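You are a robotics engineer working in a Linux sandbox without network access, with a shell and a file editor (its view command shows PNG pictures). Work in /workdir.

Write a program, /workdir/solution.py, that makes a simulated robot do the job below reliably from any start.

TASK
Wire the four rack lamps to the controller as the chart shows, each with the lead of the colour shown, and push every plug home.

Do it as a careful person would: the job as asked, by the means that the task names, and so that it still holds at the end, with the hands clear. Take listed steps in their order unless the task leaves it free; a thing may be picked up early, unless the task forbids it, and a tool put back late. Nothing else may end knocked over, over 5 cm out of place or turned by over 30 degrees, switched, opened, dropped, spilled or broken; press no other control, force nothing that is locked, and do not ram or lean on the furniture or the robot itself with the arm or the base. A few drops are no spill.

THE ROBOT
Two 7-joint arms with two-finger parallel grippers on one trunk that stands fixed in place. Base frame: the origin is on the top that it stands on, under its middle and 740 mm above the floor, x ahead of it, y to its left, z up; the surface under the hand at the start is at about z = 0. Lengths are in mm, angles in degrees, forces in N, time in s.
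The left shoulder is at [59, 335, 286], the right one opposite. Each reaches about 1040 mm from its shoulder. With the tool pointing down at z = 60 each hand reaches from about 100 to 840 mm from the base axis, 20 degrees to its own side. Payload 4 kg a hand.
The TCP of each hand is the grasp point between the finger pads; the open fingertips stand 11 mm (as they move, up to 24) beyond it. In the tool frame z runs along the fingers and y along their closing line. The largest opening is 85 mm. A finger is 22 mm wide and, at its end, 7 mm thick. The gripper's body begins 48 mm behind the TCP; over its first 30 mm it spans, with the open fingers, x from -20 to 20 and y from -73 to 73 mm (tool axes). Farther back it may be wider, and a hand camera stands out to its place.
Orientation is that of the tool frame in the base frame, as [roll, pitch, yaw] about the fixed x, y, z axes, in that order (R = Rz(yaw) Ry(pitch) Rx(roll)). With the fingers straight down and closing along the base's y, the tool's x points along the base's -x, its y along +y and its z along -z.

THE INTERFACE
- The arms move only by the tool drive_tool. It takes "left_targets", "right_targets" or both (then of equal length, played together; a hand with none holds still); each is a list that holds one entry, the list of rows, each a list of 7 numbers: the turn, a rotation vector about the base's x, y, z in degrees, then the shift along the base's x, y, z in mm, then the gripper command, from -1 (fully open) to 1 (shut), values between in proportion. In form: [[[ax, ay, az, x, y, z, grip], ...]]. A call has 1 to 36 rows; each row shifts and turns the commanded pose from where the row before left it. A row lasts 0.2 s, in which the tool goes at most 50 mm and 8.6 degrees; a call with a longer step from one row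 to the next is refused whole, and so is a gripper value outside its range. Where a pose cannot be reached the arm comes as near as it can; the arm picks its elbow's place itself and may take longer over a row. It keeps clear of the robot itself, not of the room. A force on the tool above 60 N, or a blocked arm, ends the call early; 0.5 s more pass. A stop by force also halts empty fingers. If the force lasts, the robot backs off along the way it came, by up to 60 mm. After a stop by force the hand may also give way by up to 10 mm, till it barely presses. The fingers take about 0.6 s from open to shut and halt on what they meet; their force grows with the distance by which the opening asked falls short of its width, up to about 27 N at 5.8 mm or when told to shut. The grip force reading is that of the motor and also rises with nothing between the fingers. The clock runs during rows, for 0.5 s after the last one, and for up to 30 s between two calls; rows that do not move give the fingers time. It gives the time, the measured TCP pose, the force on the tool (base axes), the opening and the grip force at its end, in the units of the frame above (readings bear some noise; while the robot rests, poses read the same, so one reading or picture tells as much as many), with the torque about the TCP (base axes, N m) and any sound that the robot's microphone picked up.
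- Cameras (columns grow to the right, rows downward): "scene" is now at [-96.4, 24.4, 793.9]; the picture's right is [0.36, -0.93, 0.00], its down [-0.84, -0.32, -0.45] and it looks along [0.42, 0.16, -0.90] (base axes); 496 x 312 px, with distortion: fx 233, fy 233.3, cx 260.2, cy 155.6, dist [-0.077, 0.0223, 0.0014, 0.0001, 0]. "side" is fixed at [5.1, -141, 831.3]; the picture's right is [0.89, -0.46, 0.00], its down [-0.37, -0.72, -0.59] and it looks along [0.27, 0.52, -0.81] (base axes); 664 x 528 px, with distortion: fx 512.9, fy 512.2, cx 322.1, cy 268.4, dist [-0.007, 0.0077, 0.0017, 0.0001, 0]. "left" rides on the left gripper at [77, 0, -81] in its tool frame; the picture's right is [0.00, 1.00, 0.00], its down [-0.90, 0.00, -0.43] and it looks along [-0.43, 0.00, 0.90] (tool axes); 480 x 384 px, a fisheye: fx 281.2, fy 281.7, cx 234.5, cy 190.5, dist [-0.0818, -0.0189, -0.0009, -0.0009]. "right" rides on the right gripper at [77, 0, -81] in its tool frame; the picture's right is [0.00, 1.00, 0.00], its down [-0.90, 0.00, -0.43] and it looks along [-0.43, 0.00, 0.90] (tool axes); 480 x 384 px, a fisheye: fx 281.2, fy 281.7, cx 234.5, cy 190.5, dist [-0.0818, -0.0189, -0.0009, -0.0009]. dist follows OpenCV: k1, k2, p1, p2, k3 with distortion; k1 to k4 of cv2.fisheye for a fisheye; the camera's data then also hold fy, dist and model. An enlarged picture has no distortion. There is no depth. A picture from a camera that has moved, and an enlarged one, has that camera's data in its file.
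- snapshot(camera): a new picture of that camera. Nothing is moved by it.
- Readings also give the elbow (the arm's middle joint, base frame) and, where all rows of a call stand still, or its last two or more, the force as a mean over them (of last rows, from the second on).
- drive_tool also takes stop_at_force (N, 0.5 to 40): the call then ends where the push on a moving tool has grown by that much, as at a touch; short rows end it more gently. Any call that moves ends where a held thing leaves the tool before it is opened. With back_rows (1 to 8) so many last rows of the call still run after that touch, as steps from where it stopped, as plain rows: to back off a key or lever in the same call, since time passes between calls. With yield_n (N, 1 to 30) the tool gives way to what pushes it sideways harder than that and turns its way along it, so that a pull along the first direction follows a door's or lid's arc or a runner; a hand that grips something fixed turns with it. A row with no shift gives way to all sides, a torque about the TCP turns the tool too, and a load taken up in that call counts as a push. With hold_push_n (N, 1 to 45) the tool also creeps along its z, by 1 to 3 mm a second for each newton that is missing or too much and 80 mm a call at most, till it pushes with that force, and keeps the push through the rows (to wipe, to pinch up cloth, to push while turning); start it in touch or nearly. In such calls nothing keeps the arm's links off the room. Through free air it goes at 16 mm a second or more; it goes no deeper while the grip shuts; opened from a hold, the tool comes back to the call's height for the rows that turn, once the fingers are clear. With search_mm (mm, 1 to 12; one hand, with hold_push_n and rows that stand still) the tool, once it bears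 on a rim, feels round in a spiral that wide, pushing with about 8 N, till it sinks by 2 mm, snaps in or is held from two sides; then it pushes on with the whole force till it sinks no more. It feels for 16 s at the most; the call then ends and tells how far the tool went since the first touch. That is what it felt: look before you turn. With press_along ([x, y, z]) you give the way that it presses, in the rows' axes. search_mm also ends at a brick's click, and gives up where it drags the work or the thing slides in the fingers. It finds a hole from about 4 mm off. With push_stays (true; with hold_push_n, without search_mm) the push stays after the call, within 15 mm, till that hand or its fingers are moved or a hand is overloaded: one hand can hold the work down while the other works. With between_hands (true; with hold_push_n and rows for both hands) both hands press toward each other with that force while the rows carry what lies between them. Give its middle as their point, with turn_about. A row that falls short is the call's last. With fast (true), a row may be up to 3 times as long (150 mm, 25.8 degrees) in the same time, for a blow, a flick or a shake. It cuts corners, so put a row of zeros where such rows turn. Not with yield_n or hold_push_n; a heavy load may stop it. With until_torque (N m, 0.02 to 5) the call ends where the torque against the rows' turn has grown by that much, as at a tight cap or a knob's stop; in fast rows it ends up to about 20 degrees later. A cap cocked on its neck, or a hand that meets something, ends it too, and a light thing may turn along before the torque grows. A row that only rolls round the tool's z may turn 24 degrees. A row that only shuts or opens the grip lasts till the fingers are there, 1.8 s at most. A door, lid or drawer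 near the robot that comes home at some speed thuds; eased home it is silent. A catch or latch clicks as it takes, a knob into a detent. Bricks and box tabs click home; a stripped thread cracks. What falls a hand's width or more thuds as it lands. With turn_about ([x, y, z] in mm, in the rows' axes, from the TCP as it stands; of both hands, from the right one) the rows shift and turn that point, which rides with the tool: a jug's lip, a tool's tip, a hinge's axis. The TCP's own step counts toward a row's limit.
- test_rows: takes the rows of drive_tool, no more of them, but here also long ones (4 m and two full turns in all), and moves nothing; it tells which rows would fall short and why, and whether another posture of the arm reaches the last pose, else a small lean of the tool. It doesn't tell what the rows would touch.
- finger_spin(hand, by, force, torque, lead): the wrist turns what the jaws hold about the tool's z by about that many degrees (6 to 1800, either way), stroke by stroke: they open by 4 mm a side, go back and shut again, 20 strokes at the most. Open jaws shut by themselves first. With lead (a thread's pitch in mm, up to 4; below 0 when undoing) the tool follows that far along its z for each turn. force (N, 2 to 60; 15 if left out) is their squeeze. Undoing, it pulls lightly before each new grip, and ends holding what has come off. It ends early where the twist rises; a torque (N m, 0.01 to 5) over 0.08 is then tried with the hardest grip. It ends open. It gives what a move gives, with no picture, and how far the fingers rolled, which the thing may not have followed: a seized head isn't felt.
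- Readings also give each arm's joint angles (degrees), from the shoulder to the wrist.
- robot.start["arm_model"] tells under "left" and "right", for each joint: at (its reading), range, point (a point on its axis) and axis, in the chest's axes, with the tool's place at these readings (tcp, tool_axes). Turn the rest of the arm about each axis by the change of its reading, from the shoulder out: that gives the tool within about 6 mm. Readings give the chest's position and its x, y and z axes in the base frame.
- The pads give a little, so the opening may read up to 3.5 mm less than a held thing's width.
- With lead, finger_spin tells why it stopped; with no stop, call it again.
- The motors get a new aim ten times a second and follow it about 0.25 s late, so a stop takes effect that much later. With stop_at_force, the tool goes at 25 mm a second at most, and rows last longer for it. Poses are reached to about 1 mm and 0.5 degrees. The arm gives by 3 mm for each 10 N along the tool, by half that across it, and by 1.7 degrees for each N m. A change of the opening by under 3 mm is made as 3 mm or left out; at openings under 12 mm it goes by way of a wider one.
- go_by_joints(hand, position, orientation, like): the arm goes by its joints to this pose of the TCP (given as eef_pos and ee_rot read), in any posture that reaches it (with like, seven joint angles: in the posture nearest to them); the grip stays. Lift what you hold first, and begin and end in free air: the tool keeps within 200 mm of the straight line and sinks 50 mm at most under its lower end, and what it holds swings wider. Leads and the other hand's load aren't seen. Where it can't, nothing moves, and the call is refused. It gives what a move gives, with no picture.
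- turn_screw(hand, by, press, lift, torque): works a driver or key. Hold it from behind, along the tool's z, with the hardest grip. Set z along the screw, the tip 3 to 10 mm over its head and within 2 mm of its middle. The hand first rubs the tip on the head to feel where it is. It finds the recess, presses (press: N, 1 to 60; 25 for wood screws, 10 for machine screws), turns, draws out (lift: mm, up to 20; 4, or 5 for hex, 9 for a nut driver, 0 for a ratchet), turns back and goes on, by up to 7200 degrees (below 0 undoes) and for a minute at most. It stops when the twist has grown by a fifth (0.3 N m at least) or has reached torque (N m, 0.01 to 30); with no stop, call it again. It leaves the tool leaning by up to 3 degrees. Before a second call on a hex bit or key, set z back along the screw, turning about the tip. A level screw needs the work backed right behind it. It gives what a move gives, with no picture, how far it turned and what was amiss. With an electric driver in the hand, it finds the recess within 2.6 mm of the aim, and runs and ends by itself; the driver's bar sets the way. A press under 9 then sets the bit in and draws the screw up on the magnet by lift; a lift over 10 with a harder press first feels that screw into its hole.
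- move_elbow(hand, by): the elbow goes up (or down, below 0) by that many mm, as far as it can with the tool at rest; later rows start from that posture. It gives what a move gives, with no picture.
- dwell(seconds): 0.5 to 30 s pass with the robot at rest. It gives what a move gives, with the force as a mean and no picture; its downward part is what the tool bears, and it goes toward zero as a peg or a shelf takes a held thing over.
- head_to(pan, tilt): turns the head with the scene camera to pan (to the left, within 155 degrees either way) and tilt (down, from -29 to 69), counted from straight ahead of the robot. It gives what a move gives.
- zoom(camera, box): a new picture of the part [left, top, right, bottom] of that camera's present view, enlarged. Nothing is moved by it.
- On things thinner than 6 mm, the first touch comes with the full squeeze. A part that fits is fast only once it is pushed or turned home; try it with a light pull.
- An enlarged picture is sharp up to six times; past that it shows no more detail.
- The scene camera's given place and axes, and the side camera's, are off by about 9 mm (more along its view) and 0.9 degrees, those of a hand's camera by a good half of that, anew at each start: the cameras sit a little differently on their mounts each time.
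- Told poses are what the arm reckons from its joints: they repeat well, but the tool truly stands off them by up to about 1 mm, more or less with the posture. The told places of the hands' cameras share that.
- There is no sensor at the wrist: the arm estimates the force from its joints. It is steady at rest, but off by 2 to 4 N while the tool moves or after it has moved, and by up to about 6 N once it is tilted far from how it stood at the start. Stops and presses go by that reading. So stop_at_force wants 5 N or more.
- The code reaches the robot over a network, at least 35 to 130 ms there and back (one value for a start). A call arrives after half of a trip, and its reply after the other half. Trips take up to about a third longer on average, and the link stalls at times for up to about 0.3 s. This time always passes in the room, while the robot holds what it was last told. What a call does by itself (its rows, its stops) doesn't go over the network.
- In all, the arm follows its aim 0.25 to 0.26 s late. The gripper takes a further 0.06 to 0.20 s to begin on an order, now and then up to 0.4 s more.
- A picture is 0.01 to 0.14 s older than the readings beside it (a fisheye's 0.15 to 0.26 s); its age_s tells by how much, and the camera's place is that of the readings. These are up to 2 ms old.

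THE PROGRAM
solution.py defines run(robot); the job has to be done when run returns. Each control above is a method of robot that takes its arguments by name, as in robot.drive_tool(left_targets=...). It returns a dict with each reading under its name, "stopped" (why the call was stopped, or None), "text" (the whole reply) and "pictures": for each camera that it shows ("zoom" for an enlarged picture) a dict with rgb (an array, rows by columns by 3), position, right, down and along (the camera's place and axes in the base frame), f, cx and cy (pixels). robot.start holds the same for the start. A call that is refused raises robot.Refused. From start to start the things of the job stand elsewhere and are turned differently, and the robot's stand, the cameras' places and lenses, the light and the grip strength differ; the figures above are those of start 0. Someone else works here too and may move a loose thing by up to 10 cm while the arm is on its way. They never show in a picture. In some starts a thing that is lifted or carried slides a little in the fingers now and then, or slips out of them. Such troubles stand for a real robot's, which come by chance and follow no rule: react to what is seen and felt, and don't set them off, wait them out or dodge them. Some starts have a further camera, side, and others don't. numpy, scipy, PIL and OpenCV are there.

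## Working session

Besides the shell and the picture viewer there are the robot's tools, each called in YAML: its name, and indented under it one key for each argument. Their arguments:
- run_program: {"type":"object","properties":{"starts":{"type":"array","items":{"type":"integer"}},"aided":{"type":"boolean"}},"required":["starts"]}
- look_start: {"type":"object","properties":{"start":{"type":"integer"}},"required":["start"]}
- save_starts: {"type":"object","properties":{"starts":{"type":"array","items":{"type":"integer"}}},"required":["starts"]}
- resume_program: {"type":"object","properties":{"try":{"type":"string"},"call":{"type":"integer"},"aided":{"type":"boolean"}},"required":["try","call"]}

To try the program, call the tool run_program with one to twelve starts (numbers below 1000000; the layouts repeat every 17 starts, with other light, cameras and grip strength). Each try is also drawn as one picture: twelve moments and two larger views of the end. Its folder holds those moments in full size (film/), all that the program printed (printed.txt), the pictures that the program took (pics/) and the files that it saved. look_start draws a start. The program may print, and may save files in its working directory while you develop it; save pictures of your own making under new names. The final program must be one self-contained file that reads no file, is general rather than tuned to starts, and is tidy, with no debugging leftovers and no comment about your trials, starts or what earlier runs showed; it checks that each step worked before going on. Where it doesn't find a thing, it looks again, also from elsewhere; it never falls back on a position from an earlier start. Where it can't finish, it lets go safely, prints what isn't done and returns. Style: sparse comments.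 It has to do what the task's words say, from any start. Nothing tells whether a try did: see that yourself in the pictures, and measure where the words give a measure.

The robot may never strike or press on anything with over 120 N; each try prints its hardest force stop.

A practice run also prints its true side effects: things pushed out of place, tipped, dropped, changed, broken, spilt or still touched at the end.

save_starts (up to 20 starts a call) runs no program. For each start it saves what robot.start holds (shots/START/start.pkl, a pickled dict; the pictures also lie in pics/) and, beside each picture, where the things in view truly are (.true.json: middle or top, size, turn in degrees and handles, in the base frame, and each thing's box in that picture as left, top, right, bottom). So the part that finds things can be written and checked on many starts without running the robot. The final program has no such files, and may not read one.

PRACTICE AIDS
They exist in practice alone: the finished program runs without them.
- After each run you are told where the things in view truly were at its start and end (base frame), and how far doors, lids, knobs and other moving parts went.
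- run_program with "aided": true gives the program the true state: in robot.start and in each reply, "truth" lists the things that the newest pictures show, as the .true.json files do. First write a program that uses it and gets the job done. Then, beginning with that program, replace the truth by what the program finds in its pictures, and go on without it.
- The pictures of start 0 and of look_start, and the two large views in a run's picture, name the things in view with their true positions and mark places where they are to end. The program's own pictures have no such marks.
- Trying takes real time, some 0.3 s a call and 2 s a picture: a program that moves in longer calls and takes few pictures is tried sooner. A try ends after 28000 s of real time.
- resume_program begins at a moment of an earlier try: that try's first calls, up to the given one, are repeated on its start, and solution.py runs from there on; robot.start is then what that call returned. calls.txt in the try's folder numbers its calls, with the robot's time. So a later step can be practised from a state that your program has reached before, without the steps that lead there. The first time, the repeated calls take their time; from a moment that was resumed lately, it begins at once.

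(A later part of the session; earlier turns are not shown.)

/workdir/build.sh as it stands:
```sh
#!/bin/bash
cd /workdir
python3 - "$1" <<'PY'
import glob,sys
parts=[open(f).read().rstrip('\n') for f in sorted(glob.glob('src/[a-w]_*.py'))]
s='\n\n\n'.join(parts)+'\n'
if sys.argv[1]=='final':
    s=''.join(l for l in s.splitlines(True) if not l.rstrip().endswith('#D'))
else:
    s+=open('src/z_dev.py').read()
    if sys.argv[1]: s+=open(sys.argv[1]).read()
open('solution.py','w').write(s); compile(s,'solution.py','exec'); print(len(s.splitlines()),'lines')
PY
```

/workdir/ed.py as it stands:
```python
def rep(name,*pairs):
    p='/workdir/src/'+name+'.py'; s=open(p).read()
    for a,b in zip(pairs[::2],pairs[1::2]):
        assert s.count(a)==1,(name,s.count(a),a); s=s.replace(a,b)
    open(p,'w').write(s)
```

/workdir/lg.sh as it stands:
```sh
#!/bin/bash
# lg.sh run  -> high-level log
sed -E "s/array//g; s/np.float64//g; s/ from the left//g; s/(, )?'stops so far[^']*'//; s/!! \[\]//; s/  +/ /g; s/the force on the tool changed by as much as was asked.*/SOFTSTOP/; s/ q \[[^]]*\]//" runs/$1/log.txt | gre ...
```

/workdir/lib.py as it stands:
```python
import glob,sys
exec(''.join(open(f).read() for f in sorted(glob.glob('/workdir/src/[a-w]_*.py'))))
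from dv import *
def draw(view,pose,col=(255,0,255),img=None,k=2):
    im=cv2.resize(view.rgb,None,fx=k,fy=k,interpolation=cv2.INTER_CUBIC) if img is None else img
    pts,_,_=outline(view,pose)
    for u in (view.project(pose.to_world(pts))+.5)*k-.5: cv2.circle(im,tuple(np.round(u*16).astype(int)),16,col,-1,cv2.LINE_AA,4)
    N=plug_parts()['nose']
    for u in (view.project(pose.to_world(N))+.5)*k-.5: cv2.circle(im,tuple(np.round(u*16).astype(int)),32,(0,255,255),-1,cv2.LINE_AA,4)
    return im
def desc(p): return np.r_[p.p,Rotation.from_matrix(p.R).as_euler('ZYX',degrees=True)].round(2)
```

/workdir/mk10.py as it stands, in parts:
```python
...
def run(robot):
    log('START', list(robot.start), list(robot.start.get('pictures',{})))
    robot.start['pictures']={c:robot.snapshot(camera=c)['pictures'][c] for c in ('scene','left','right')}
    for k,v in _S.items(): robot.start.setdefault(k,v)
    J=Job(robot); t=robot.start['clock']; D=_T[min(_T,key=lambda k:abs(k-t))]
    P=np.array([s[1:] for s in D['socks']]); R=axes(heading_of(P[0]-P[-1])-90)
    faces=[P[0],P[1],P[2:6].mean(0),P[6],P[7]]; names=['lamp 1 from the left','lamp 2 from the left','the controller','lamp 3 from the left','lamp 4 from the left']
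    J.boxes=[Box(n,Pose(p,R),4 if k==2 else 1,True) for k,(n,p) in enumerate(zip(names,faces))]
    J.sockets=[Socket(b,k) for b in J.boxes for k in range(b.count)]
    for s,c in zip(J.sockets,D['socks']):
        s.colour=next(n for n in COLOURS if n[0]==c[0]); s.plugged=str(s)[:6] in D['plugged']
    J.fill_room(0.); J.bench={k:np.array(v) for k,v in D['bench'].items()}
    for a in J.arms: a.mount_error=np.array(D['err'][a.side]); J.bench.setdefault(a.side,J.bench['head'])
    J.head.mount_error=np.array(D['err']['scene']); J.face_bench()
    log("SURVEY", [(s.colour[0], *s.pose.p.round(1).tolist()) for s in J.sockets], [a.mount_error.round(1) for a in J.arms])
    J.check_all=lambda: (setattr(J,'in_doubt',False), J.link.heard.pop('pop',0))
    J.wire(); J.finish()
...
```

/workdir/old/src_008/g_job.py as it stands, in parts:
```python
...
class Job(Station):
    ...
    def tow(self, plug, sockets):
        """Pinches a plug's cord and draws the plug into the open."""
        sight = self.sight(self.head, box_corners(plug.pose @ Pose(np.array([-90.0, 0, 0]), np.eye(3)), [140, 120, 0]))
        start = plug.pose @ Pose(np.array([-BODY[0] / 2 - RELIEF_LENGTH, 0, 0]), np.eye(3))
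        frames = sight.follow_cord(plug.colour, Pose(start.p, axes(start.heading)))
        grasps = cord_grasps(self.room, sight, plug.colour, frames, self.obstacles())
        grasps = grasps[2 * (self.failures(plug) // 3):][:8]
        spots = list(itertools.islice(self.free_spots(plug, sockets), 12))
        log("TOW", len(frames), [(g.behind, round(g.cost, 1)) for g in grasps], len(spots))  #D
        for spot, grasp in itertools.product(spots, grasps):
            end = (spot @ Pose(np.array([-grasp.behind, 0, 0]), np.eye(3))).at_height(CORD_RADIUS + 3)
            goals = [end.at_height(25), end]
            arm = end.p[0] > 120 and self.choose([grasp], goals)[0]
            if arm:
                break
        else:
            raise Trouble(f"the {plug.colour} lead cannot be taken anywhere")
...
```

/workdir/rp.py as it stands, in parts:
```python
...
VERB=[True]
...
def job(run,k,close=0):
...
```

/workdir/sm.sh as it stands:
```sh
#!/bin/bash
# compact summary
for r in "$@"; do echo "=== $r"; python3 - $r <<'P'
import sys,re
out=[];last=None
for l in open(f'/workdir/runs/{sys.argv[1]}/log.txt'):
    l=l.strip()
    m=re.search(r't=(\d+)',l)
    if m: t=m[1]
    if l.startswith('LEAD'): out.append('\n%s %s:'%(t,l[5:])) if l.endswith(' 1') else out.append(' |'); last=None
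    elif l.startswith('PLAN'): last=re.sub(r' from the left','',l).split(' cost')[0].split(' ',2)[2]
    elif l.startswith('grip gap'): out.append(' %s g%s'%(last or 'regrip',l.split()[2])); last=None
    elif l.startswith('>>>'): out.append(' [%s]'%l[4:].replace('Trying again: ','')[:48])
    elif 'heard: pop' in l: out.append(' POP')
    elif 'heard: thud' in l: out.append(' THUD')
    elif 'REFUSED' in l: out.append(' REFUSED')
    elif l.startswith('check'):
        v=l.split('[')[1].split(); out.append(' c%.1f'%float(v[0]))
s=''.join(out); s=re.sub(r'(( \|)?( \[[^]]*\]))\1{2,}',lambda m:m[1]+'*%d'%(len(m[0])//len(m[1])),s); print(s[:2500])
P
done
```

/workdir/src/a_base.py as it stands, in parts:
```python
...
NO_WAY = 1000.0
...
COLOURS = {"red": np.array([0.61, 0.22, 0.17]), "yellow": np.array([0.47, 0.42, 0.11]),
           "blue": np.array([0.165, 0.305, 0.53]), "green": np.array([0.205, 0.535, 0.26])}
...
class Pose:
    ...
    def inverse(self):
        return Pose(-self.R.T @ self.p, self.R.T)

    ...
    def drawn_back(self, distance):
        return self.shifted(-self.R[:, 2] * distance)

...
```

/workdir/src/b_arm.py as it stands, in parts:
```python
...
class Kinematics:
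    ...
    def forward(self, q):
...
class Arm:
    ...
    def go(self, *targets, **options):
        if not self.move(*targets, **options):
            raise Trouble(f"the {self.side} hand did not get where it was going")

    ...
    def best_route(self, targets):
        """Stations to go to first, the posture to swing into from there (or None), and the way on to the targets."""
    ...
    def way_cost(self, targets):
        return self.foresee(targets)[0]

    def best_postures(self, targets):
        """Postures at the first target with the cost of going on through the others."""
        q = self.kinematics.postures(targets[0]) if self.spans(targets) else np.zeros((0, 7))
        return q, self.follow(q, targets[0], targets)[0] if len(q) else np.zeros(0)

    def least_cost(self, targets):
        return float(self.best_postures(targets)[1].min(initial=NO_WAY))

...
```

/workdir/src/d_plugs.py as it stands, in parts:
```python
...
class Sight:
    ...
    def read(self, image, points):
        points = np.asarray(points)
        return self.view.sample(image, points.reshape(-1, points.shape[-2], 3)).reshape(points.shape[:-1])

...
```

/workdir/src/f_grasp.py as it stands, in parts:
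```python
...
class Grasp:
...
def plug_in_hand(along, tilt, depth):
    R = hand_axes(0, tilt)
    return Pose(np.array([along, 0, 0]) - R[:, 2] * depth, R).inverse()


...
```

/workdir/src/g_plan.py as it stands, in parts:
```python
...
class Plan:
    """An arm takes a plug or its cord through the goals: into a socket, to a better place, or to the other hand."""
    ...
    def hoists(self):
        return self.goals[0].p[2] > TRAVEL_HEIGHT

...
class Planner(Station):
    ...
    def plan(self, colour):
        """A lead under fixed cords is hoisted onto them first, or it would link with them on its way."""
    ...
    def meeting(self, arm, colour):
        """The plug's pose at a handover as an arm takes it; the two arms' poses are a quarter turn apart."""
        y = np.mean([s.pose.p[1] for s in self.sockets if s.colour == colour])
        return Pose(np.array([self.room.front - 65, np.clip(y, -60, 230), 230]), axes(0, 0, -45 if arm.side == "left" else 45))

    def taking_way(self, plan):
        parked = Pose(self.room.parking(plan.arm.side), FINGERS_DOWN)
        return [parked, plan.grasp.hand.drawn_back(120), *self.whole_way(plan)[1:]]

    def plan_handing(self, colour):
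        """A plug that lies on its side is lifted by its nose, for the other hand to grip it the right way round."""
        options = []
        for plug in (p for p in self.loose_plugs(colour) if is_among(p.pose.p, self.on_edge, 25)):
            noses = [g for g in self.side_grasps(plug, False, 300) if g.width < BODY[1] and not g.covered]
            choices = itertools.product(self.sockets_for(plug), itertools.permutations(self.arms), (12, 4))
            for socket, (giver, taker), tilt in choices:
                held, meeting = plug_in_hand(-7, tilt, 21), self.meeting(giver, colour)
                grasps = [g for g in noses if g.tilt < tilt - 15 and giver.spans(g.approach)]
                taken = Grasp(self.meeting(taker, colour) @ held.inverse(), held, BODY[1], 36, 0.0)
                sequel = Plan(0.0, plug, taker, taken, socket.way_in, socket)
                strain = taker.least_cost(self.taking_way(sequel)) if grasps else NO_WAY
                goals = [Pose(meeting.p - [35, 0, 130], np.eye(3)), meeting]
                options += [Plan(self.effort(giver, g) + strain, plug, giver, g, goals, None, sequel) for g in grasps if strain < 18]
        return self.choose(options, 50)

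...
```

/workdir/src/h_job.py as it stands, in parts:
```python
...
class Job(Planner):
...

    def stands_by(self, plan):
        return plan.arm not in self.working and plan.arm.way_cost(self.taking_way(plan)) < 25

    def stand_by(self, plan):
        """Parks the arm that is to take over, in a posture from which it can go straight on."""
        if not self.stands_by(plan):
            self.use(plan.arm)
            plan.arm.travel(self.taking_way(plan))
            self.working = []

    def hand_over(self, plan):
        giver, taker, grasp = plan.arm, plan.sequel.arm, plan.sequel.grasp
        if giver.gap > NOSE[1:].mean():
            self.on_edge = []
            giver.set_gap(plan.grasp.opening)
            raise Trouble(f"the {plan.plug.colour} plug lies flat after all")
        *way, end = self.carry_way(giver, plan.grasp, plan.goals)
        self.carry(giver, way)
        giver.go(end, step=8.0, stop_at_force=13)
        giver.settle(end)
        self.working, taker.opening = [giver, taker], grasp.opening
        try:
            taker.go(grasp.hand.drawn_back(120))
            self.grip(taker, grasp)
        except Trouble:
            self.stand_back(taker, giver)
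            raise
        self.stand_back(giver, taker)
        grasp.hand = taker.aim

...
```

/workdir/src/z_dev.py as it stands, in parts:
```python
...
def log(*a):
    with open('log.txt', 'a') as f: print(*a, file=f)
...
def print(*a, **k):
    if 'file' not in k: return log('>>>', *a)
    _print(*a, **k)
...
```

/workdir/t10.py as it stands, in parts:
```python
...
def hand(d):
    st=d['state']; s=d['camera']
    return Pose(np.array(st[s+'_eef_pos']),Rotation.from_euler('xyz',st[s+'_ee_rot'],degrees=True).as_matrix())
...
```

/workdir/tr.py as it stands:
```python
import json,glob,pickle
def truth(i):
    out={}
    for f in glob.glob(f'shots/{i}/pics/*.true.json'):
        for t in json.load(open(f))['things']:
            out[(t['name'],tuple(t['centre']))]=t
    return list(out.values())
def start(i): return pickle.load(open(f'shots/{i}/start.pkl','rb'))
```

resume_program:
  try: "018_start32"
  call: 315

```text
start 32: the program ran to its end; ended at 1014 s after 138 calls; force stops 0; side effects: none; picture: runs/020_start32/film.png
truly, at the start (base frame, mm): red lead middle [188.0, -237.0, 3.0]; red plug middle [232.0, -79.0, 7.0], turned -23.0 degrees; red plug middle [271.0, -96.0, 7.0], turned -23.0 degrees; yellow lead middle [305.0, 185.0, 3.0]; yellow plug middle [209.0, 51.0, 7.0], turned 152.0 degrees; yellow plug middle [246.0, 31.0, 7.0], turned 152.0 degrees; blue lead middle [366.0, -310.0, 3.0]; blue plug middle [362.0, -153.0, 7.0], turned 7.0 degrees; blue plug middle [404.0, -148.0, 7.0], turned 7.0 degrees; green lead middle [379.0, 299.0, 4.0]; green plug middle [347.0, 144.0, 7.0], turned 166.0 degrees; green plug middle [388.0, 134.0, 7.0], turned 166.0 degrees; wiring chart middle [613.0, 48.0, 133.0],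 turned -84.0 degrees; thumb nut middle [453.0, -424.0, 8.0], turned 0.0 degrees; steel roller middle [311.0, -465.0, 26.0], turned -90.0 degrees; thumb nut middle [443.0, -481.0, 8.0], turned 0.0 degrees
truly, at the end (base frame, mm): red lead middle [250.0, 149.0, 17.0]; red plug middle [407.0, 210.0, 45.0], turned -90.0 degrees; red plug middle [407.0, 77.0, 45.0], turned -90.0 degrees; yellow lead middle [279.0, -87.0, 25.0]; yellow plug middle [407.0, -200.0, 45.0], turned 90.0 degrees; yellow plug middle [407.0, 29.0, 45.0], turned 90.0 degrees; blue lead middle [274.0, 159.0, 22.0]; blue plug middle [407.0, 335.0, 45.0], turned -89.0 degrees; blue plug middle [407.0, -19.0, 45.0], turned -91.0 degrees; green lead middle [282.0, -207.0, 21.0]; green plug middle [407.0, -67.0, 45.0], turned -90.0 degrees; green plug middle [407.0, -325.0, 45.0], turned -90.0 degrees; thumb nut middle [453.0, -424.0, 8.0], turned 0.0 degrees; thumb nut middle [443.0, -481.0, 8.0], turned 0.0 degrees; steel roller middle [311.0, -465.0, 26.0], turned -90.0 degrees; thumb nut middle [453.0, -538.0, 8.0], turned 0.0 degrees
```

```bash
cd /workdir && ./sm.sh 020_start32 && ./lg.sh 020_start32 200
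```

```text
=== 020_start32

706 yellow 1: hoist right g2.9 | lamp 3 right g14.0 [the yellow plug lies on its side.] | port 2 right g14.0 [the yellow plug lies on its side.] | [the left hand finds no way.] | hand left g8.1 regrip g15.1 c1.4
963 yellow 1: port 2 left g14.8 c0.1
START ['stopped', 'text', 'clock', 'left_eef_pos', 'left_ee_rot', 'left_force', 'left_mean force', 'left_wrist_torque', 'left_finger_gap', 'left_finger_force', 'left_joint angles', 'left_elbow', 'righ
SURVEY [('b', 420.4, 335.7, 45.4), ('r', 420.7, 210.8, 45.4), ('r', 420.8, 77.9, 45.4), ('y', 420.8, 29.9, 45.4), ('b', 420.8, -18.1, 45.4), ('g', 420.8, -66.1, 45.4), ('y', 420.5, -198.9, 45.4), ('g'
PLUGS [('y', 199, -58, -112, 0.94), ('y', 166, -36, -120, 0.93)]
LEAD yellow 1
PLAN yellow hoist right cost 23.5 7.4 behind 294 held [ 0. -0. 25.] open 20 [ 351. 186. 26. -143. 15. -180.] [210. -71. 346. 57. 15. 0.]
 route right [] True [190] 5.2
PLAN yellow hoist right cost 16.6 4.6 behind 294 held [ 0. 0. 25.] open 11 [ 348. 190. 26. -135. 15. -180.] [211. -71. 346. 65. 15. 0.]
 grip gap 2.9 38.4 [ 0.3 -1.5 0.7]
PLUGS [('y', 209, -64, -104, 0.94), ('y', 178, -39, -112, 0.92)]
LEAD yellow 2
PLAN yellow lamp 3 right cost 6.8 0.8 behind 0 held [-5. 0. 20.] open 31 [180. -32. 27. 68. 6. 180.] 
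 route right [] False [190] 3.6
PLAN yellow lamp 3 right cost 3.6 0.8 behind 0 held [-5. 0. 20.] open 31 [178. -32. 27. 64. 6. 180.] 
 grip gap 14.0 37.5 [ 0.4 -0. -0.6]
>>> Trying again: the yellow plug lies on its side.
PLUGS [('y', 209, -64, -104, 0.94), ('y', 178, -40, -112, 0.93)]
LEAD yellow 3
PLAN yellow port 2 right cost 6.0 0.0 behind 0 held [-5. 0. 22.] open 31 [211. -54. 28. 76. 12. 180.] 
 route right [] False [190] 2.8
PLAN yellow port 2 right cost 2.4 0.0 behind 0 held [-5. 0. 22.] open 31 [209. -55. 28. 73. 12. 180.] 
 grip gap 14.0 38.3 [-0.1 0.1 -0.2]
>>> Trying again: the yellow plug lies on its side.
PLUGS [('y', 209, -64, -104, 0.94), ('y', 178, -40, -112, 0.93)]
LEAD yellow 4
PLAN yellow hand right cost 25.0 5.7 behind 0 held [27. 0. 24.] open 31 [ 205. -93. 29. 75. -5. -173.] [356. -60. 230. 0. 0. 45.]
 route left [] False [] 500.0
 route left [] False [] 500.0
 route left [] False [] 500.0
 route left [] False [] 500.0
 route left [] False [] 500.0
>>> Trying again: the left hand finds no way.
PLUGS [('y', 209, -64, -104, 0.94), ('y', 178, -40, -112, 0.93)]
LEAD yellow 5
PLAN yellow hand left cost 26.1 5.1 behind 0 held [27. 0. 22.] open 31 [168. -66. 27. 68. -5. 180.] [356. -60. 230. 0. 0. -45.]
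 route right [] True [390] 12.7
 route left [] True [190] 8.1
PLAN yellow hand left cost 21.3 5.1 behind 0 held [27. 0. 22.] open 31 [ 162. -63. 27. 65. -5. -180.] [356. -60. 230. 0. 0. -45.]
 grip gap 8.1 37.7 [-0.4 -0.1 -0.8]
 grip gap 15.1 38.0 [ 0.1 -0.1 -1.1]
 route left [] True [400, 390] 10.3
 held [ 0.9 1.6 0.2 0.2 -1. -0. ] 0.85 gap 14.8
 #98 dr r t=952 [395.0, -200.3, 64.9] [-180, 11, 180] F [-5.1, 0.8, 0.8] g 14.8 !! ['heard: snap']
 check lamp 3 [ 1.4 -0.2 0. -0.2 -0.7 0. ] 1.0 1.0
PLUGS [('y', 244, -208, -64, 0.95)]
LEAD yellow 1
PLAN yellow port 2 left cost 14.3 6.6 behind 0 held [-13. 0. 25.] open 20 [ 237. -194. 30. 116. 6. 180.] 
 route left [] False [190] 4.3
PLAN yellow port 2 left cost 6.4 3.0 behind 0 held [-13. 0. 21.] open 20 [ 233. -188. 29. 114. 12. 180.] 
 grip gap 14.8 38.1 [-0.2 0.2 0.6]
 held [ 0.8 0.9 -1.1 0. -0.9 -0. ] 0.85 gap 14.8
 #127 dr l t=1003 [388.1, 29.9, 66.7] [-180, 10, 180] F [-9.9, -2.3, 4.0] g 14.8 !! ['heard: snap']
 check port 2 [ 0.1 -0.1 0.1 0.1 -0.4 -0. ] 0.91 1.0
```

View /workdir/runs/020_start32/film.png

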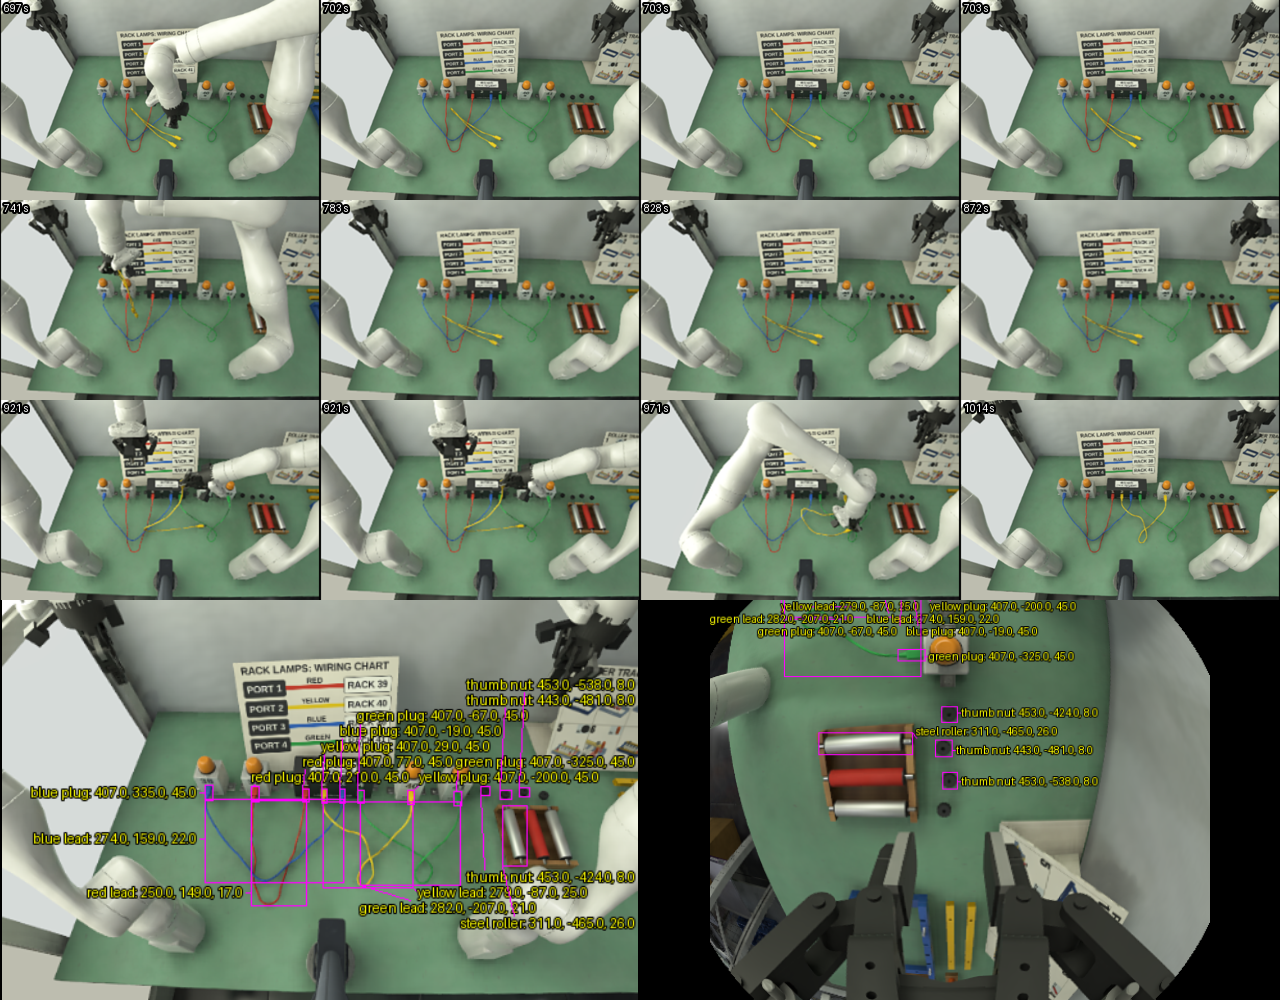

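```bash
cd /workdir && cat t41.py rp.py; grep -n -A14 "PLAN yellow hand right" runs/020_start32/log.txt | cut -c1-220; sed -n '/grip gap 8.1/,/held/p' runs/020_start32/log.txt | cut -c1-200
```

```text
from rp import *
VERB[0]=False
for run in ('016_start15','016_start3','016_start11','018_start17'):
    J=job(run,0); print(run,J.room.middle)
    for c in COLOURS:
        out=[]
        for s in [s for s in J.sockets if s.colour==c]:
            for taker in J.arms:
                o=[]
                for t in (12,3,-4):
                    held=plug_in_hand(-7,t,21); g=Grasp(J.meeting(taker,c)@held.inverse(),held,15,36,0.); p=Plan(0,None,taker,g,s.way_in,s)
                    w=J.taking_way(p); o.append('%.0f%s'%(min(99,taker.least_cost(w)),'' if J.is_clear(w) else '!'))
                out.append('%s %s %s'%(str(s)[:6],taker.side[0],','.join(o)))
        for giver in J.arms:
            for t in (-5,-20):
                m=J.meeting(giver,c); h=plug_in_hand(27,t,20); G=Grasp(m,h,12,31,0)
                w=[G.upright_at(Pose(m.p-[35,0,130],np.eye(3))),m@h.inverse()]; w.append(w[-1].drawn_back(120))
                out.append('G%s%d %.0f%s'%(giver.side[0],t,giver.least_cost(w),'' if J.is_clear(w) else '!'))
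        print('  ',c,round(g.thing.p[1]),' | '.join(out))
for tg,tt in ((-5,12),(-20,-4),(-20,3),(-20,12)):
    a=(J.meeting(J.arms[0],c)@plug_in_hand(27,tg,20).inverse()).to_world(hand_outline(8))
    print(tg,tt,[KDTree(a).query((J.meeting(J.arms[1],c)@plug_in_hand(-7,tt,21).inverse()).drawn_back(b).to_world(hand_outline(36)))[0].min().round() for b in (0,10,30)])
"""offline Job at the k-th top view of a run"""
import lib,re,time
from lib import *
lib.log=lambda *a: print(*a) if VERB[0] else None; lib.desc=desc
VERB=[True]
from tr import start
import t13
def job(run,k,close=0):
    s=int(run.split('start')[1])%17; L=open(f'runs/{run}/log.txt').read().split('\n')
    T,yc=t13.tops(run); ns=T[k][0]; D=[load(f'runs/{run}/p{n:03d}.pkl') for n in ns]
    class R: Refused=Exception
    R.start=start(s); J=Job(R); J.find_row()
    sv=[l for l in L if l.startswith('SURVEY')][0]; S=re.findall(r"\('(\w)', ([\d.]+), (-?[\d.]+), ([\d.]+)\)",sv); P=np.array([x[1:] for x in S],float)
    for b,p in zip(J.boxes,(P[0],P[1],P[2:6].mean(0),P[6],P[7])): b.pose=Pose(p,np.eye(3))
    for so,x in zip(J.sockets,S): so.colour={c[0]:c for c in COLOURS}[x[0]]
    J.fill_room(0.); J.bench=dict(D[0]['bench']); J.link.state.update(D[0]['state']); J.working=[]
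    for a in J.arms: a.aim=a.pose
    after=[]; n=0
    for l in L:
        m=re.match(r'\s+#(\d+) (\w+) (\w+)',l)
        if m: n=int(m[1])
        if n<ns[0] and l.startswith('  check'):
            for so in J.sockets:
                if str(so) in l: so.plugged=float(l.split(']')[1].split()[0])>.35
        if m and n>ns[-1] and m[2]=='zoom' and m[3]!='scene': after.append((n,m[3]))
    it=itertools.cycle([View(d['picture'],d['err']) for d in D]); J.head.look=lambda *a: next(it)
    J.head.picture=D[0]['picture']; J.head.mount_error=D[0]['err']; J.find_plugs(); J.after=after; J.run=run
    return J
def closer(J,i=0):
    n,side=J.after[i]; d=load(f'runs/{J.run}/p{n:03d}.pkl'); J.link.state.update(d['state']); J.bench.update(d['bench'])
    arm=[a for a in J.arms if a.side==side][0]; arm.aim=arm.pose; J.working=[arm]; arm.look=lambda *a: View(d['picture'],d['err'])
    return arm
82:PLAN yellow hand right cost 25.0 5.7 behind 0 held [27.  0. 24.] open 31 [ 205.  -93.   29.   75.   -5. -173.] [356. -60. 230.   0.   0.  45.]
83-  route left [] False [] 500.0
84-      #55 dr l t=847 [330.3, 99.9, 400.0] [-180, 0, 156] F [-2.5, -0.9, 1.6] g 30.7 q [-14, 16, -74, 82, -164, -93, -34] 
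85-  route left [] False [] 500.0
86-      #56 dr l t=848 [330.3, 99.8, 400.1] [-180, 0, 156] F [-2.4, -0.9, 1.6] g 30.7 q [-14, 16, -74, 82, -164, -93, -34] 
87-  route left [] False [] 500.0
88-      #57 dr l t=850 [330.3, 99.8, 400.1] [-180, 0, 156] F [-2.5, -0.9, 1.6] g 30.7 q [-14, 16, -74, 82, -164, -93, -34] 
89-  route left [] False [] 500.0
90-      #58 dr l t=851 [330.3, 99.8, 400.1] [-180, 0, 156] F [-2.4, -1.0, 1.6] g 30.7 q [-14, 16, -74, 82, -164, -93, -34] 
91-  route left [] False [] 500.0
92-      #59 dr l t=853 [330.3, 99.8, 400.1] [-180, 0, 156] F [-2.5, -1.0, 1.6] g 30.7 q [-14, 16, -74, 82, -164, -93, -34] 
93->>> Trying again: the left hand finds no way.
94-      #60 dr l t=856 [460.5, 429.9, 390.0] [-180, 0, 180] F [-2.3, -2.2, 2.0] g 30.7 q [-55, 25, -68, 74, -157, -95, -8] 
95-      #61 zoom scene (312, 496) 862
96-      #62 zoom scene (312, 496) 876
  grip gap 8.1 37.7 [-0.4 -0.1 -0.8]
      #73 dr l t=887 [162.2, -64.1, 43.2] [180, -5, 65] F [-1.9, -1.8, 0.6] g 8.1 q [39, 60, -66, 108, -117, -65, -18] 
      #74 dr l t=898 [347.5, -59.7, 120.0] [-180, 0, 180] F [-1.0, -0.4, 3.0] g 8.1 q [24, 46, -49, 93, -142, -60, -85] 
      #75 dr l t=903 [385.1, -46.1, 242.4] [-135, -4, 176] F [-3.3, 0.1, 2.1] g 8.1 q [-23, 52, -83, 110, -151, -31, -59] 
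      #76 dr l t=905 [385.2, -46.0, 242.8] [-135, -4, 176] F [-3.0, -0.2, 2.0] g 8.1 q [-23, 52, -83, 110, -151, -31, -59] 
      #77 dr l t=906 [384.2, -47.3, 243.7] [-135, -4, 176] F [-2.6, -1.0, 1.9] g 8.1 q [-23, 51, -82, 110, -152, -31, -59] 
      #78 dr r t=908 [319.1, -157.4, 327.7] [135, 8, 171] F [0.8, -0.7, -0.2] g 35.9 q [-89, 40, -120, 129, 4, 38, 146] 
      #79 dr r t=910 [337.6, -96.9, 267.6] [134, 8, 171] F [0.7, 0.9, 0.3] g 35.9 q [-67, 34, -101, 135, 5, 18, 145] 
      #80 dr r t=911 [337.8, -96.1, 265.8] [134, 8, 171] F [0.2, -0.6, 1.2] g 35.9 q [-66, 34, -101, 135, 5, 17, 145] 
      #81 dr r t=913 [344.6, -73.8, 243.8] [134, 8, 171] F [-0.3, 0.5, 0.1] g 35.9 q [-55, 33, -91, 136, 5, 10, 144] 
      #82 dr r t=914 [344.6, -73.7, 243.8] [134, 9, 171] F [0.7, 0.4, 0.1] g 15.1 q [-56, 33, -92, 136, 6, 9, 144] 
  grip gap 15.1 38.0 [ 0.1 -0.1 -1.1]
      #83 dr l t=916 [384.2, -47.4, 243.5] [-135, -4, 176] F [-2.4, -0.7, 1.8] g 35.9 q [-23, 51, -82, 110, -152, -31, -59] 
      #84 dr l t=917 [394.4, 38.1, 328.5] [-135, -4, 176] F [-2.8, -0.4, 2.4] g 35.9 q [-39, 53, -100, 104, -154, -51, -57] 
  route left [] True [400, 390] 10.3
      #85 go l t=921 [329.7, 100.6, 399.9] [180, 0, -180] F [-2.6, -0.8, 2.3] g 35.9 q [-14, 15, -72, 82, -166, -92, -56] 
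      #86 dr l t=924 [459.6, 430.5, 389.9] [-180, 0, 180] F [-3.1, -1.0, 2.4] g 35.9 q [-56, 25, -68, 74, -157, -95, -8] 
      #87 dr r t=926 [344.6, -56.8, 250.9] [180, 12, 180] F [-0.5, 0.4, 0.0] g 15.1 q [5, 18, -58, 107, 30, 61, 104] 
      #88 dr r t=928 [340.4, -56.8, 268.6] [180, 12, -180] F [0.5, -0.9, -1.3] g 15.1 q [4, 17, -60, 105, 28, 63, 106] 
      #89 dr r t=939 [350.0, -166.7, 96.1] [180, 0, -180] F [0.8, 1.6, -1.9] g 14.8 q [-8, 34, -51, 123, 40, 42, 110] 
      #90 dr r t=942 [369.0, -197.8, 65.4] [180, 12, -180] F [-0.9, 0.8, -0.2] g 14.8 q [5, 29, -30, 136, 69, 22, 83] 
      #91 dr r t=944 [371.6, -197.7, 65.6] [180, 12, 180] F [-0.7, 1.1, -0.2] g 14.8 q [4, 29, -31, 135, 69, 22, 84] 
      #92 zoom right (480, 480) 844
  held [ 0.9  1.6  0.2  0.2 -1.  -0. ] 0.85 gap 14.8
```

```bash
cd /workdir && cat > t42.py <<'E'
from rp import *
VERB[0]=False
J=job('018_start32',0)
L,R=J.arms
def put(arm,q):
    p,Rm,_,_=arm.kinematics.forward(np.array([q],float)); arm.aim=Pose(p[0],Rm[0]); J.link.state[arm.side+'_joint angles']=q
put(L,[-55,25,-68,74,-157,-95,-8])
for s in [s for s in J.sockets if s.colour=='yellow']:
  for t in (12,4):
    held=plug_in_hand(-7,t,21); g=Grasp(J.meeting(L,'yellow')@held.inverse(),held,15,36,0.); p=Plan(0,None,L,g,s.way_in,s)
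    w=J.taking_way(p); q,c=L.best_postures(w); o=np.argsort(c)[:4]
    print(s,t,(c<500).sum(),len(c)); [print('  ',q[k].round(),c[k].round(1)) for k in o]
    print('  route',L.best_route(w)[1:])
E
python3 t42.py 2>&1 | cut -c1-200
```

```text
port 2 from the left 12 7 93
   [ 19.  16.  47.  77. 169. -92.  26.] 5.2
   [ 20.  16.  48.  77. 168. -92.  27.] 5.4
   [ 17.  15.  43.  77. 170. -92.  25.] 5.7
   [ 17.  15.  43.  77. 170. -92.  25.] 5.8
  route (None, [])
port 2 from the left 4 7 93
   [ 20.  16.  48.  77. 168. -92.  27.] 4.7
   [ 19.  16.  47.  77. 169. -92.  26.] 5.0
   [ 17.  15.  43.  77. 170. -92.  25.] 5.5
   [ 17.  15.  43.  77. 170. -92.  25.] 5.6
  route (None, [])
lamp 3 from the left 12 0 93
   [  8.  14.  31.  77. 173. -91.  21.] 1006.5
   [ 10.  14.  32.  77. 172. -91.  22.] 1006.5
   [ 11.  14.  35.  77. 172. -91.  23.] 1006.5
   [ 12.  14.  36.  77. 172. -91.  23.] 1006.5
  route (None, [])
lamp 3 from the left 4 5 93
   [ 17.  15.  43.  77. 170. -92.  25.] 5.6
   [ 17.  15.  43.  77. 170. -92.  25.] 5.7
   [ 17.  15.  43.  77. 170. -92.  25.] 5.7
   [ 16.  15.  43.  77. 170. -92.  25.] 5.7
  route (None, [])
```

```bash
cd /workdir && python3 - <<'E'
from ed import rep
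rep('g_plan','''    def plan_handing(self, colour):''','''    def stands_by(self, plan):
        return plan.arm not in self.working and plan.arm.way_cost(self.taking_way(plan)) < 18

    def taking_cost(self, plan):
        way = self.taking_way(plan)
        if self.stands_by(plan):
            return plan.arm.way_cost(way)
        cost = plan.arm.least_cost(way)
        return cost + 2 if cost < 16 and plan.arm.best_route(way)[2] else NO_WAY

    def plan_handing(self, colour):''',
'''                strain = taker.least_cost(self.taking_way(sequel)) if grasps else NO_WAY''','''                strain = self.taking_cost(sequel) if grasps else NO_WAY''',
'''for g in grasps if strain < 18]''','''for g in grasps]''')
rep('h_job','''    def stands_by(self, plan):
        return plan.arm not in self.working and plan.arm.way_cost(self.taking_way(plan)) < 25

''','',
'''taker.go(grasp.hand.drawn_back(120))''','''taker.go(*self.taking_way(plan.sequel)[:2])''')
s=open('mk10.py').read()
s=s.replace("    log('START', list(robot.start), list(robot.start.get('pictures',{})))\n","").replace("    J.check_all=","    J.hoists.update({c:3 for c in COLOURS}) if _NOHOIST else None\n    J.check_all=").replace("_T=%r\n","_NOHOIST=True\n_T=%r\n")
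open('mk10.py','w').write(s)
E
python3 mk10.py 018_start28:320 018_start22:368 018_start32:315 && ./build.sh x10.py
```

```text
{647: ['lamp 1', 'lamp 2', 'lamp 3', 'port 1', 'port 2', 'port 3'], 828: ['lamp 1', 'lamp 2', 'lamp 3', 'port 1', 'port 2', 'port 3'], 703: ['lamp 1', 'lamp 2', 'lamp 4', 'port 1', 'port 3', 'port 4']}
2233 lines
```

resume_program:
  try: "018_start28"
  call: 320

```text
start 28: the program ran to its end; ended at 1494 s after 422 calls; force stops 0; side effects: none; picture: runs/021_start28/film.png
truly, at the start (base frame, mm): red lead middle [117.0, -107.0, 3.0]; red plug middle [182.0, 44.0, 7.0], turned -31.0 degrees; red plug middle [218.0, 23.0, 7.0], turned -31.0 degrees; yellow lead middle [233.0, 324.0, 3.0]; yellow plug middle [197.0, 164.0, 7.0], turned 175.0 degrees; yellow plug middle [238.0, 160.0, 7.0], turned 175.0 degrees; blue lead middle [383.0, -190.0, 3.0]; blue plug middle [315.0, -50.0, 7.0], turned 34.0 degrees; blue plug middle [350.0, -26.0, 7.0], turned 34.0 degrees; green lead middle [377.0, 393.0, 3.0]; green plug middle [375.0, 256.0, 7.0], turned 146.0 degrees; green plug middle [409.0, 232.0, 7.0], turned 146.0 degrees; wiring chart middle [617.0, 135.0, 133.0], turned -93.0 degrees; thumb nut middle [453.0, -324.0, 8.0], turned 0.0 degrees; steel roller middle [311.0, -365.0, 26.0], turned -90.0 degrees
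truly, at the end (base frame, mm): red lead middle [250.0, 244.0, 17.0]; red plug middle [407.0, 310.0, 45.0], turned -90.0 degrees; red plug middle [407.0, 177.0, 45.0], turned -91.0 degrees; yellow lead middle [257.0, 15.0, 19.0]; yellow plug middle [407.0, -100.0, 45.0], turned -90.0 degrees; yellow plug middle [407.0, 129.0, 45.0], turned -90.0 degrees; blue lead middle [276.0, 263.0, 22.0]; blue plug middle [407.0, 435.0, 45.0], turned -89.0 degrees; blue plug middle [407.0, 81.0, 45.0], turned -91.0 degrees; green lead middle [387.0, -83.0, 30.0]; green plug middle [408.0, 33.0, 45.0], turned -90.0 degrees; green plug middle [407.0, -225.0, 45.0], turned -90.0 degrees; thumb nut middle [453.0, -438.0, 8.0], turned 0.0 degrees; thumb nut middle [443.0, -381.0, 8.0], turned 0.0 degrees; thumb nut middle [443.0, -495.0, 8.0], turned 0.0 degrees; red roller middle [311.0, -425.0, 26.0], turned -90.0 degrees
```

```bash
cd /workdir; ./sm.sh 021_start28 && ./lg.sh 021_start28 200
```

```text
=== 021_start28

652 green 1: lamp 4 left g20.0 [the fingers did not close on what they should.] | port 4 left g14.5 [the green plug does not go into port 4 from the ] | lamp 4 left g14.5 [the green plug does not go into lamp 4 from the ] | lamp 4 left g15.6 c0.5
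987 green 1: port 4 left g14.7 [the green plug does not go into port 4 from the ] | port 4 right g20.0 [the fingers did not close on what they should.] | port 4 left g15.6 c-1.1
1210 green 1: port 4 right g20.5 [the fingers did not close on what they should.] | port 4 left g14.7 [the green plug does not go into port 4 from the ] | port 4 right g20.5 [the fingers did not close on what they should.] | port 4 left g14.0 [the green plug lies on its side.] | hand right g8.5 regrip g15.6 c0.9
SURVEY [('b', 420.8, 435.2, 45.0), ('r', 421.1, 309.9, 45.0), ('r', 420.6, 176.6, 45.0), ('y', 420.6, 128.6, 45.0), ('b', 420.7, 80.6, 45.0), ('g', 420.7, 32.6, 45.0), ('y', 421.0, -100.3, 45.0), ('g'
PLUGS [('g', 333, 22, 168, 0.88), ('g', 319, 63, 176, 0.87)]
LEAD green 1
PLAN green lamp 4 left cost 7.8 1.9 behind 0 held [-5. 0. 24.] open 31 [327. 63. 30. -4. 6. 180.] 
 route left [] True [190] 3.9
PLAN green lamp 4 left cost 3.1 0.0 behind 0 held [-5. 0. 20.] open 31 [315. 62. 32. -10. -7. 180.] 
PLAN green lamp 4 left cost 0.9 1.9 behind 0 held [-5. 0. 24.] open 31 [318. 61. 30. -8. 6. 180.] 
 grip gap 20.0 23.9 [-0.5 0.8 -0.3]
>>> Trying again: the fingers did not close on what they should.
PLUGS [('g', 319, 62, 176, 0.88), ('g', 333, 22, 168, 0.87)]
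LEAD green 2
PLAN green port 4 left cost 13.4 1.4 behind 0 held [-5. 0. 23.] open 31 [ 340. 18. 29. -11. 6. -173.] 
 route left [] False [190] 1.4
PLAN green port 4 left cost 7.2 0.0 behind 0 held [-5. 0. 20.] open 31 [333. 20. 29. -9. 7. 180.] 
 grip gap 14.5 23.6 [ 0.6 -0.2 0.4]
 held [-1.9 0.2 -1.4 0.3 -4.3 -0. ] 0.92 gap 14.0
 held [-2.1 0.2 -2. 0.2 -4.7 -0. ] 0.94 gap 14.0
 held [-3.1 0.2 -2.2 0.2 -4.7 -0. ] 0.96 gap 14.0
 #72 dr l t=784 [318.2, -34.2, 29.8] [180, 12, 180] F [3.9, -3.4, 1.6] g 14.0 !! ["stopped in row 14 (left hand): SOFTSTOP
>>> Trying again: the green plug does not go into port 4.
PLUGS [('g', 314, -36, 72, 0.92), ('g', 285, 64, 160, 0.89)]
LEAD green 3
PLAN green lamp 4 left cost 6.7 0.0 behind 0 held [-5. 0. 22.] open 31 [294. 61. 28. -20. 12. 180.] 
 route left [] False [190] 1.8
PLAN green lamp 4 left cost 1.7 0.0 behind 0 held [-5. 0. 20.] open 31 [288. 61. 28. -21. 10. 180.] 
 grip gap 14.5 23.4 [0.3 0.1 0.7]
 held [-1.1 0.1 -1.6 0.1 -4. -0. ] 0.85 gap 14.0
 held [-1.4 0.2 -1.6 0.2 -3.9 -0. ] 0.85 gap 14.0
 held [-1.5 0.3 -1.4 0.1 -4. -0. ] 0.86 gap 14.0
>>> Trying again: the green plug does not go into lamp 4.
PLUGS [('g', 310, -37, 64, 0.91), ('g', 288, -129, 128, 0.88)]
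LEAD green 4
PLAN green lamp 4 left cost 5.6 0.0 behind 0 held [-5. 0. 22.] open 31 [ 306. -45. 28. -116. 12. -180.] 
 route left [] False [190] 1.5
PLAN green lamp 4 left cost 1.1 0.0 behind 0 held [-5. 0. 20.] open 31 [ 301. -44. 30. -112. 8. -180.] 
 grip gap 15.6 23.6 [ 0.6 0.2 -0.4]
 held [-0.2 -0. -1.1 0.2 2. 0. ] 0.74 gap 15.6
 #159 dr l t=972 [397.6, -224.6, 66.3] [-180, 13, 180] F [-4.2, -1.9, -0.1] g 14.7 !! ['heard: snap']
 check lamp 4 [ 0.5 0.6 -0.1 0. -0.5 -0.2] 1.0 1.0
PLUGS [('g', 297, -130, 104, 0.92)]
LEAD green 1
PLAN green port 4 left cost 5.9 0.0 behind 0 held [-5. 0. 22.] open 31 [ 300. -139. 28. -76. 12. 180.] 
 route left [] False [190] 2.4
PLAN green port 4 left cost 2.0 0.0 behind 0 held [-5. 0. 20.] open 31 [ 294. -136. 30. -70. 14. 180.] 
 grip gap 14.7 24.0 [-0.6 -0.2 2.2]
 held [-2.1 0.4 -1.1 0. -2.5 0. ] 0.86 gap 14.7
 held [-1.6 0.2 -1.9 0.2 -3.3 -0. ] 0.96 gap 14.0
 held [-1.8 0.3 -1.8 0.1 -3.2 -0. ] 0.94 gap 14.0
>>> Trying again: the green plug does not go into port 4.
PLUGS [('g', 325, 16, 24, 0.91)]
LEAD green 2
PLAN green port 4 right cost 5.4 0.0 behind 0 held [-5. 0. 22.] open 31 [ 316. 12. 28. -156. 12. -180.] 
 route right [] True [190] 3.4
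PLAN green port 4 right cost 1.5 0.5 behind 0 held [-5. 0. 20.] open 31 [ 313. 15. 30. -158. 10. -173.] 
 grip gap 20.0 23.8 [ 0. 0.1 -0.2]
>>> Trying again: the fingers did not close on what they should.
PLUGS [('g', 325, 15, 24, 0.92)]
LEAD green 3
PLAN green port 4 left cost 13.9 3.2 behind 0 held [-5. 0. 25.] open 31 [ 320. 6. 30. -158. 6. 166.] 
 route left [] False [190] 1.7
PLAN green port 4 left cost 9.6 2.2 behind 0 held [-5. 0. 25.] open 31 [ 312. 6. 31. -164. 15. 166.] 
 grip gap 15.6 24.3 [ 0.9 -0.9 2.1]
 held [-0.3 0.2 -0.3 0.1 2. 0. ] 0.61 gap 15.6
 check port 4 [-1.1 0.3 -0. 0.2 -0. 0. ] 0.07 0.0
PLUGS [('g', 338, 28, 24, 0.93)]
LEAD green 1
PLAN green port 4 right cost 5.4 0.0 behind 0 held [-5. 0. 22.] open 31 [ 329. 25. 28. -156. 12. -180.] 
 route right [] False [190] 0.8
PLAN green port 4 right cost 1.1 0.8 behind 0 held [-5. 0. 19.] open 31 [ 328. 26. 30. -157. 4. -180.] 
 grip gap 20.5 24.2 [-0.2 0.8 -0.6]
>>> Trying again: the fingers did not close on what they should.
PLUGS [('g', 338, 26, 24, 0.93)]
LEAD green 2
PLAN green port 4 left cost 13.8 3.2 behind 0 held [-5. 0. 25.] open 31 [ 334. 18. 30. -158. 6. 166.] 
 route left [] False [190] 1.8
PLAN green port 4 left cost 9.0 1.5 behind 0 held [-5. 0. 24.] open 24 [ 327. 16. 31. -162. 12. 158.] 
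 grip gap 14.7 23.3 [0.6 0.3 1.3]
 held [-0.4 0.4 0.2 -0. 0. 0. ] 0.74 gap 14.7
 held [-0.4 0.2 -0.8 0.2 3.4 0. ] 0.97 gap 14.0
 held [-0.3 0.2 -1.1 0.1 4.4 0. ] 0.99 gap 14.0
>>> Trying again: the green plug does not go into port 4.
PLUGS [('g', 238, 22, 16, 0.9)]
LEAD green 3
PLAN green port 4 right cost 7.4 2.1 behind 0 held [-5. 0. 24.] open 31 [ 231. 20. 30. -164. 6. -180.] 
 route right [] False [190] 0.8
PLAN green port 4 right cost 1.0 0.8 behind 0 held [-5. 0. 19.] open 31 [ 230. 21. 29. -164. 4. -180.] 
 grip gap 20.5 23.6 [-0.3 0.5 0.1]
>>> Trying again: the fingers did not close on what they should.
PLUGS [('g', 239, 20, 16, 0.9)]
LEAD green 4
PLAN green port 4 left cost 15.2 4.2 behind 0 held [-9. 0. 25.] open 31 [ 229. 12. 30. -166. 6. 166.] 
 route left [] False [190] 1.6
PLAN green port 4 left cost 8.4 1.1 behind 0 held [-5. 0. 24.] open 24 [ 229. 12. 31. -168. 9. 159.] 
 grip gap 14.0 23.9 [-0. 0.9 0.3]
>>> Trying again: the green plug lies on its side.
PLUGS [('g', 237, 20, 16, 0.89)]
LEAD green 5
 route right [([ 390., -290., 400.])] True [390] 13.2
 route right [([ 390., -290., 400.])] True [390] 11.4
 route left [] True [390] 10.1
 route left [] True [390] 8.0
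PLAN green hand right cost 33.8 7.4 behind 0 held [27. 0. 26.] open 31 [ 266. 23. 30. -163. -5. 166.] [356. -60. 230. 0. 0. 45.]
 route left [] True [390] 10.1
 route right [] True [190] 5.5
 route right [([271., 16., 400.])] False [390] 10.9
 route right [([271., 16., 400.])] False [390] 8.6
PLAN green hand right cost 26.6 7.3 behind 0 held [25. 0. 31.] open 31 [ 266. 23. 32. -156. -13. 158.] [356. -60. 230. 0. 0. 45.]
 grip gap 8.5 23.9 [-0.2 -0.3 0.2]
 grip gap 15.6 23.8 [-0.5 -2.2 0.6]
 held [ 1. 0. -0.3 0. -2.7 0. ] 0.96 gap 15.6
 #411 dr l t=1481 [399.7, 33.4, 67.6] [-180, 0, 180] F [-5.5, -3.3, 0.4] g 15.2 !! ['heard: snap']
 check port 4 [ 0.9 0.5 0.1 0.1 -0.2 -0.5] 0.96 1.0
```

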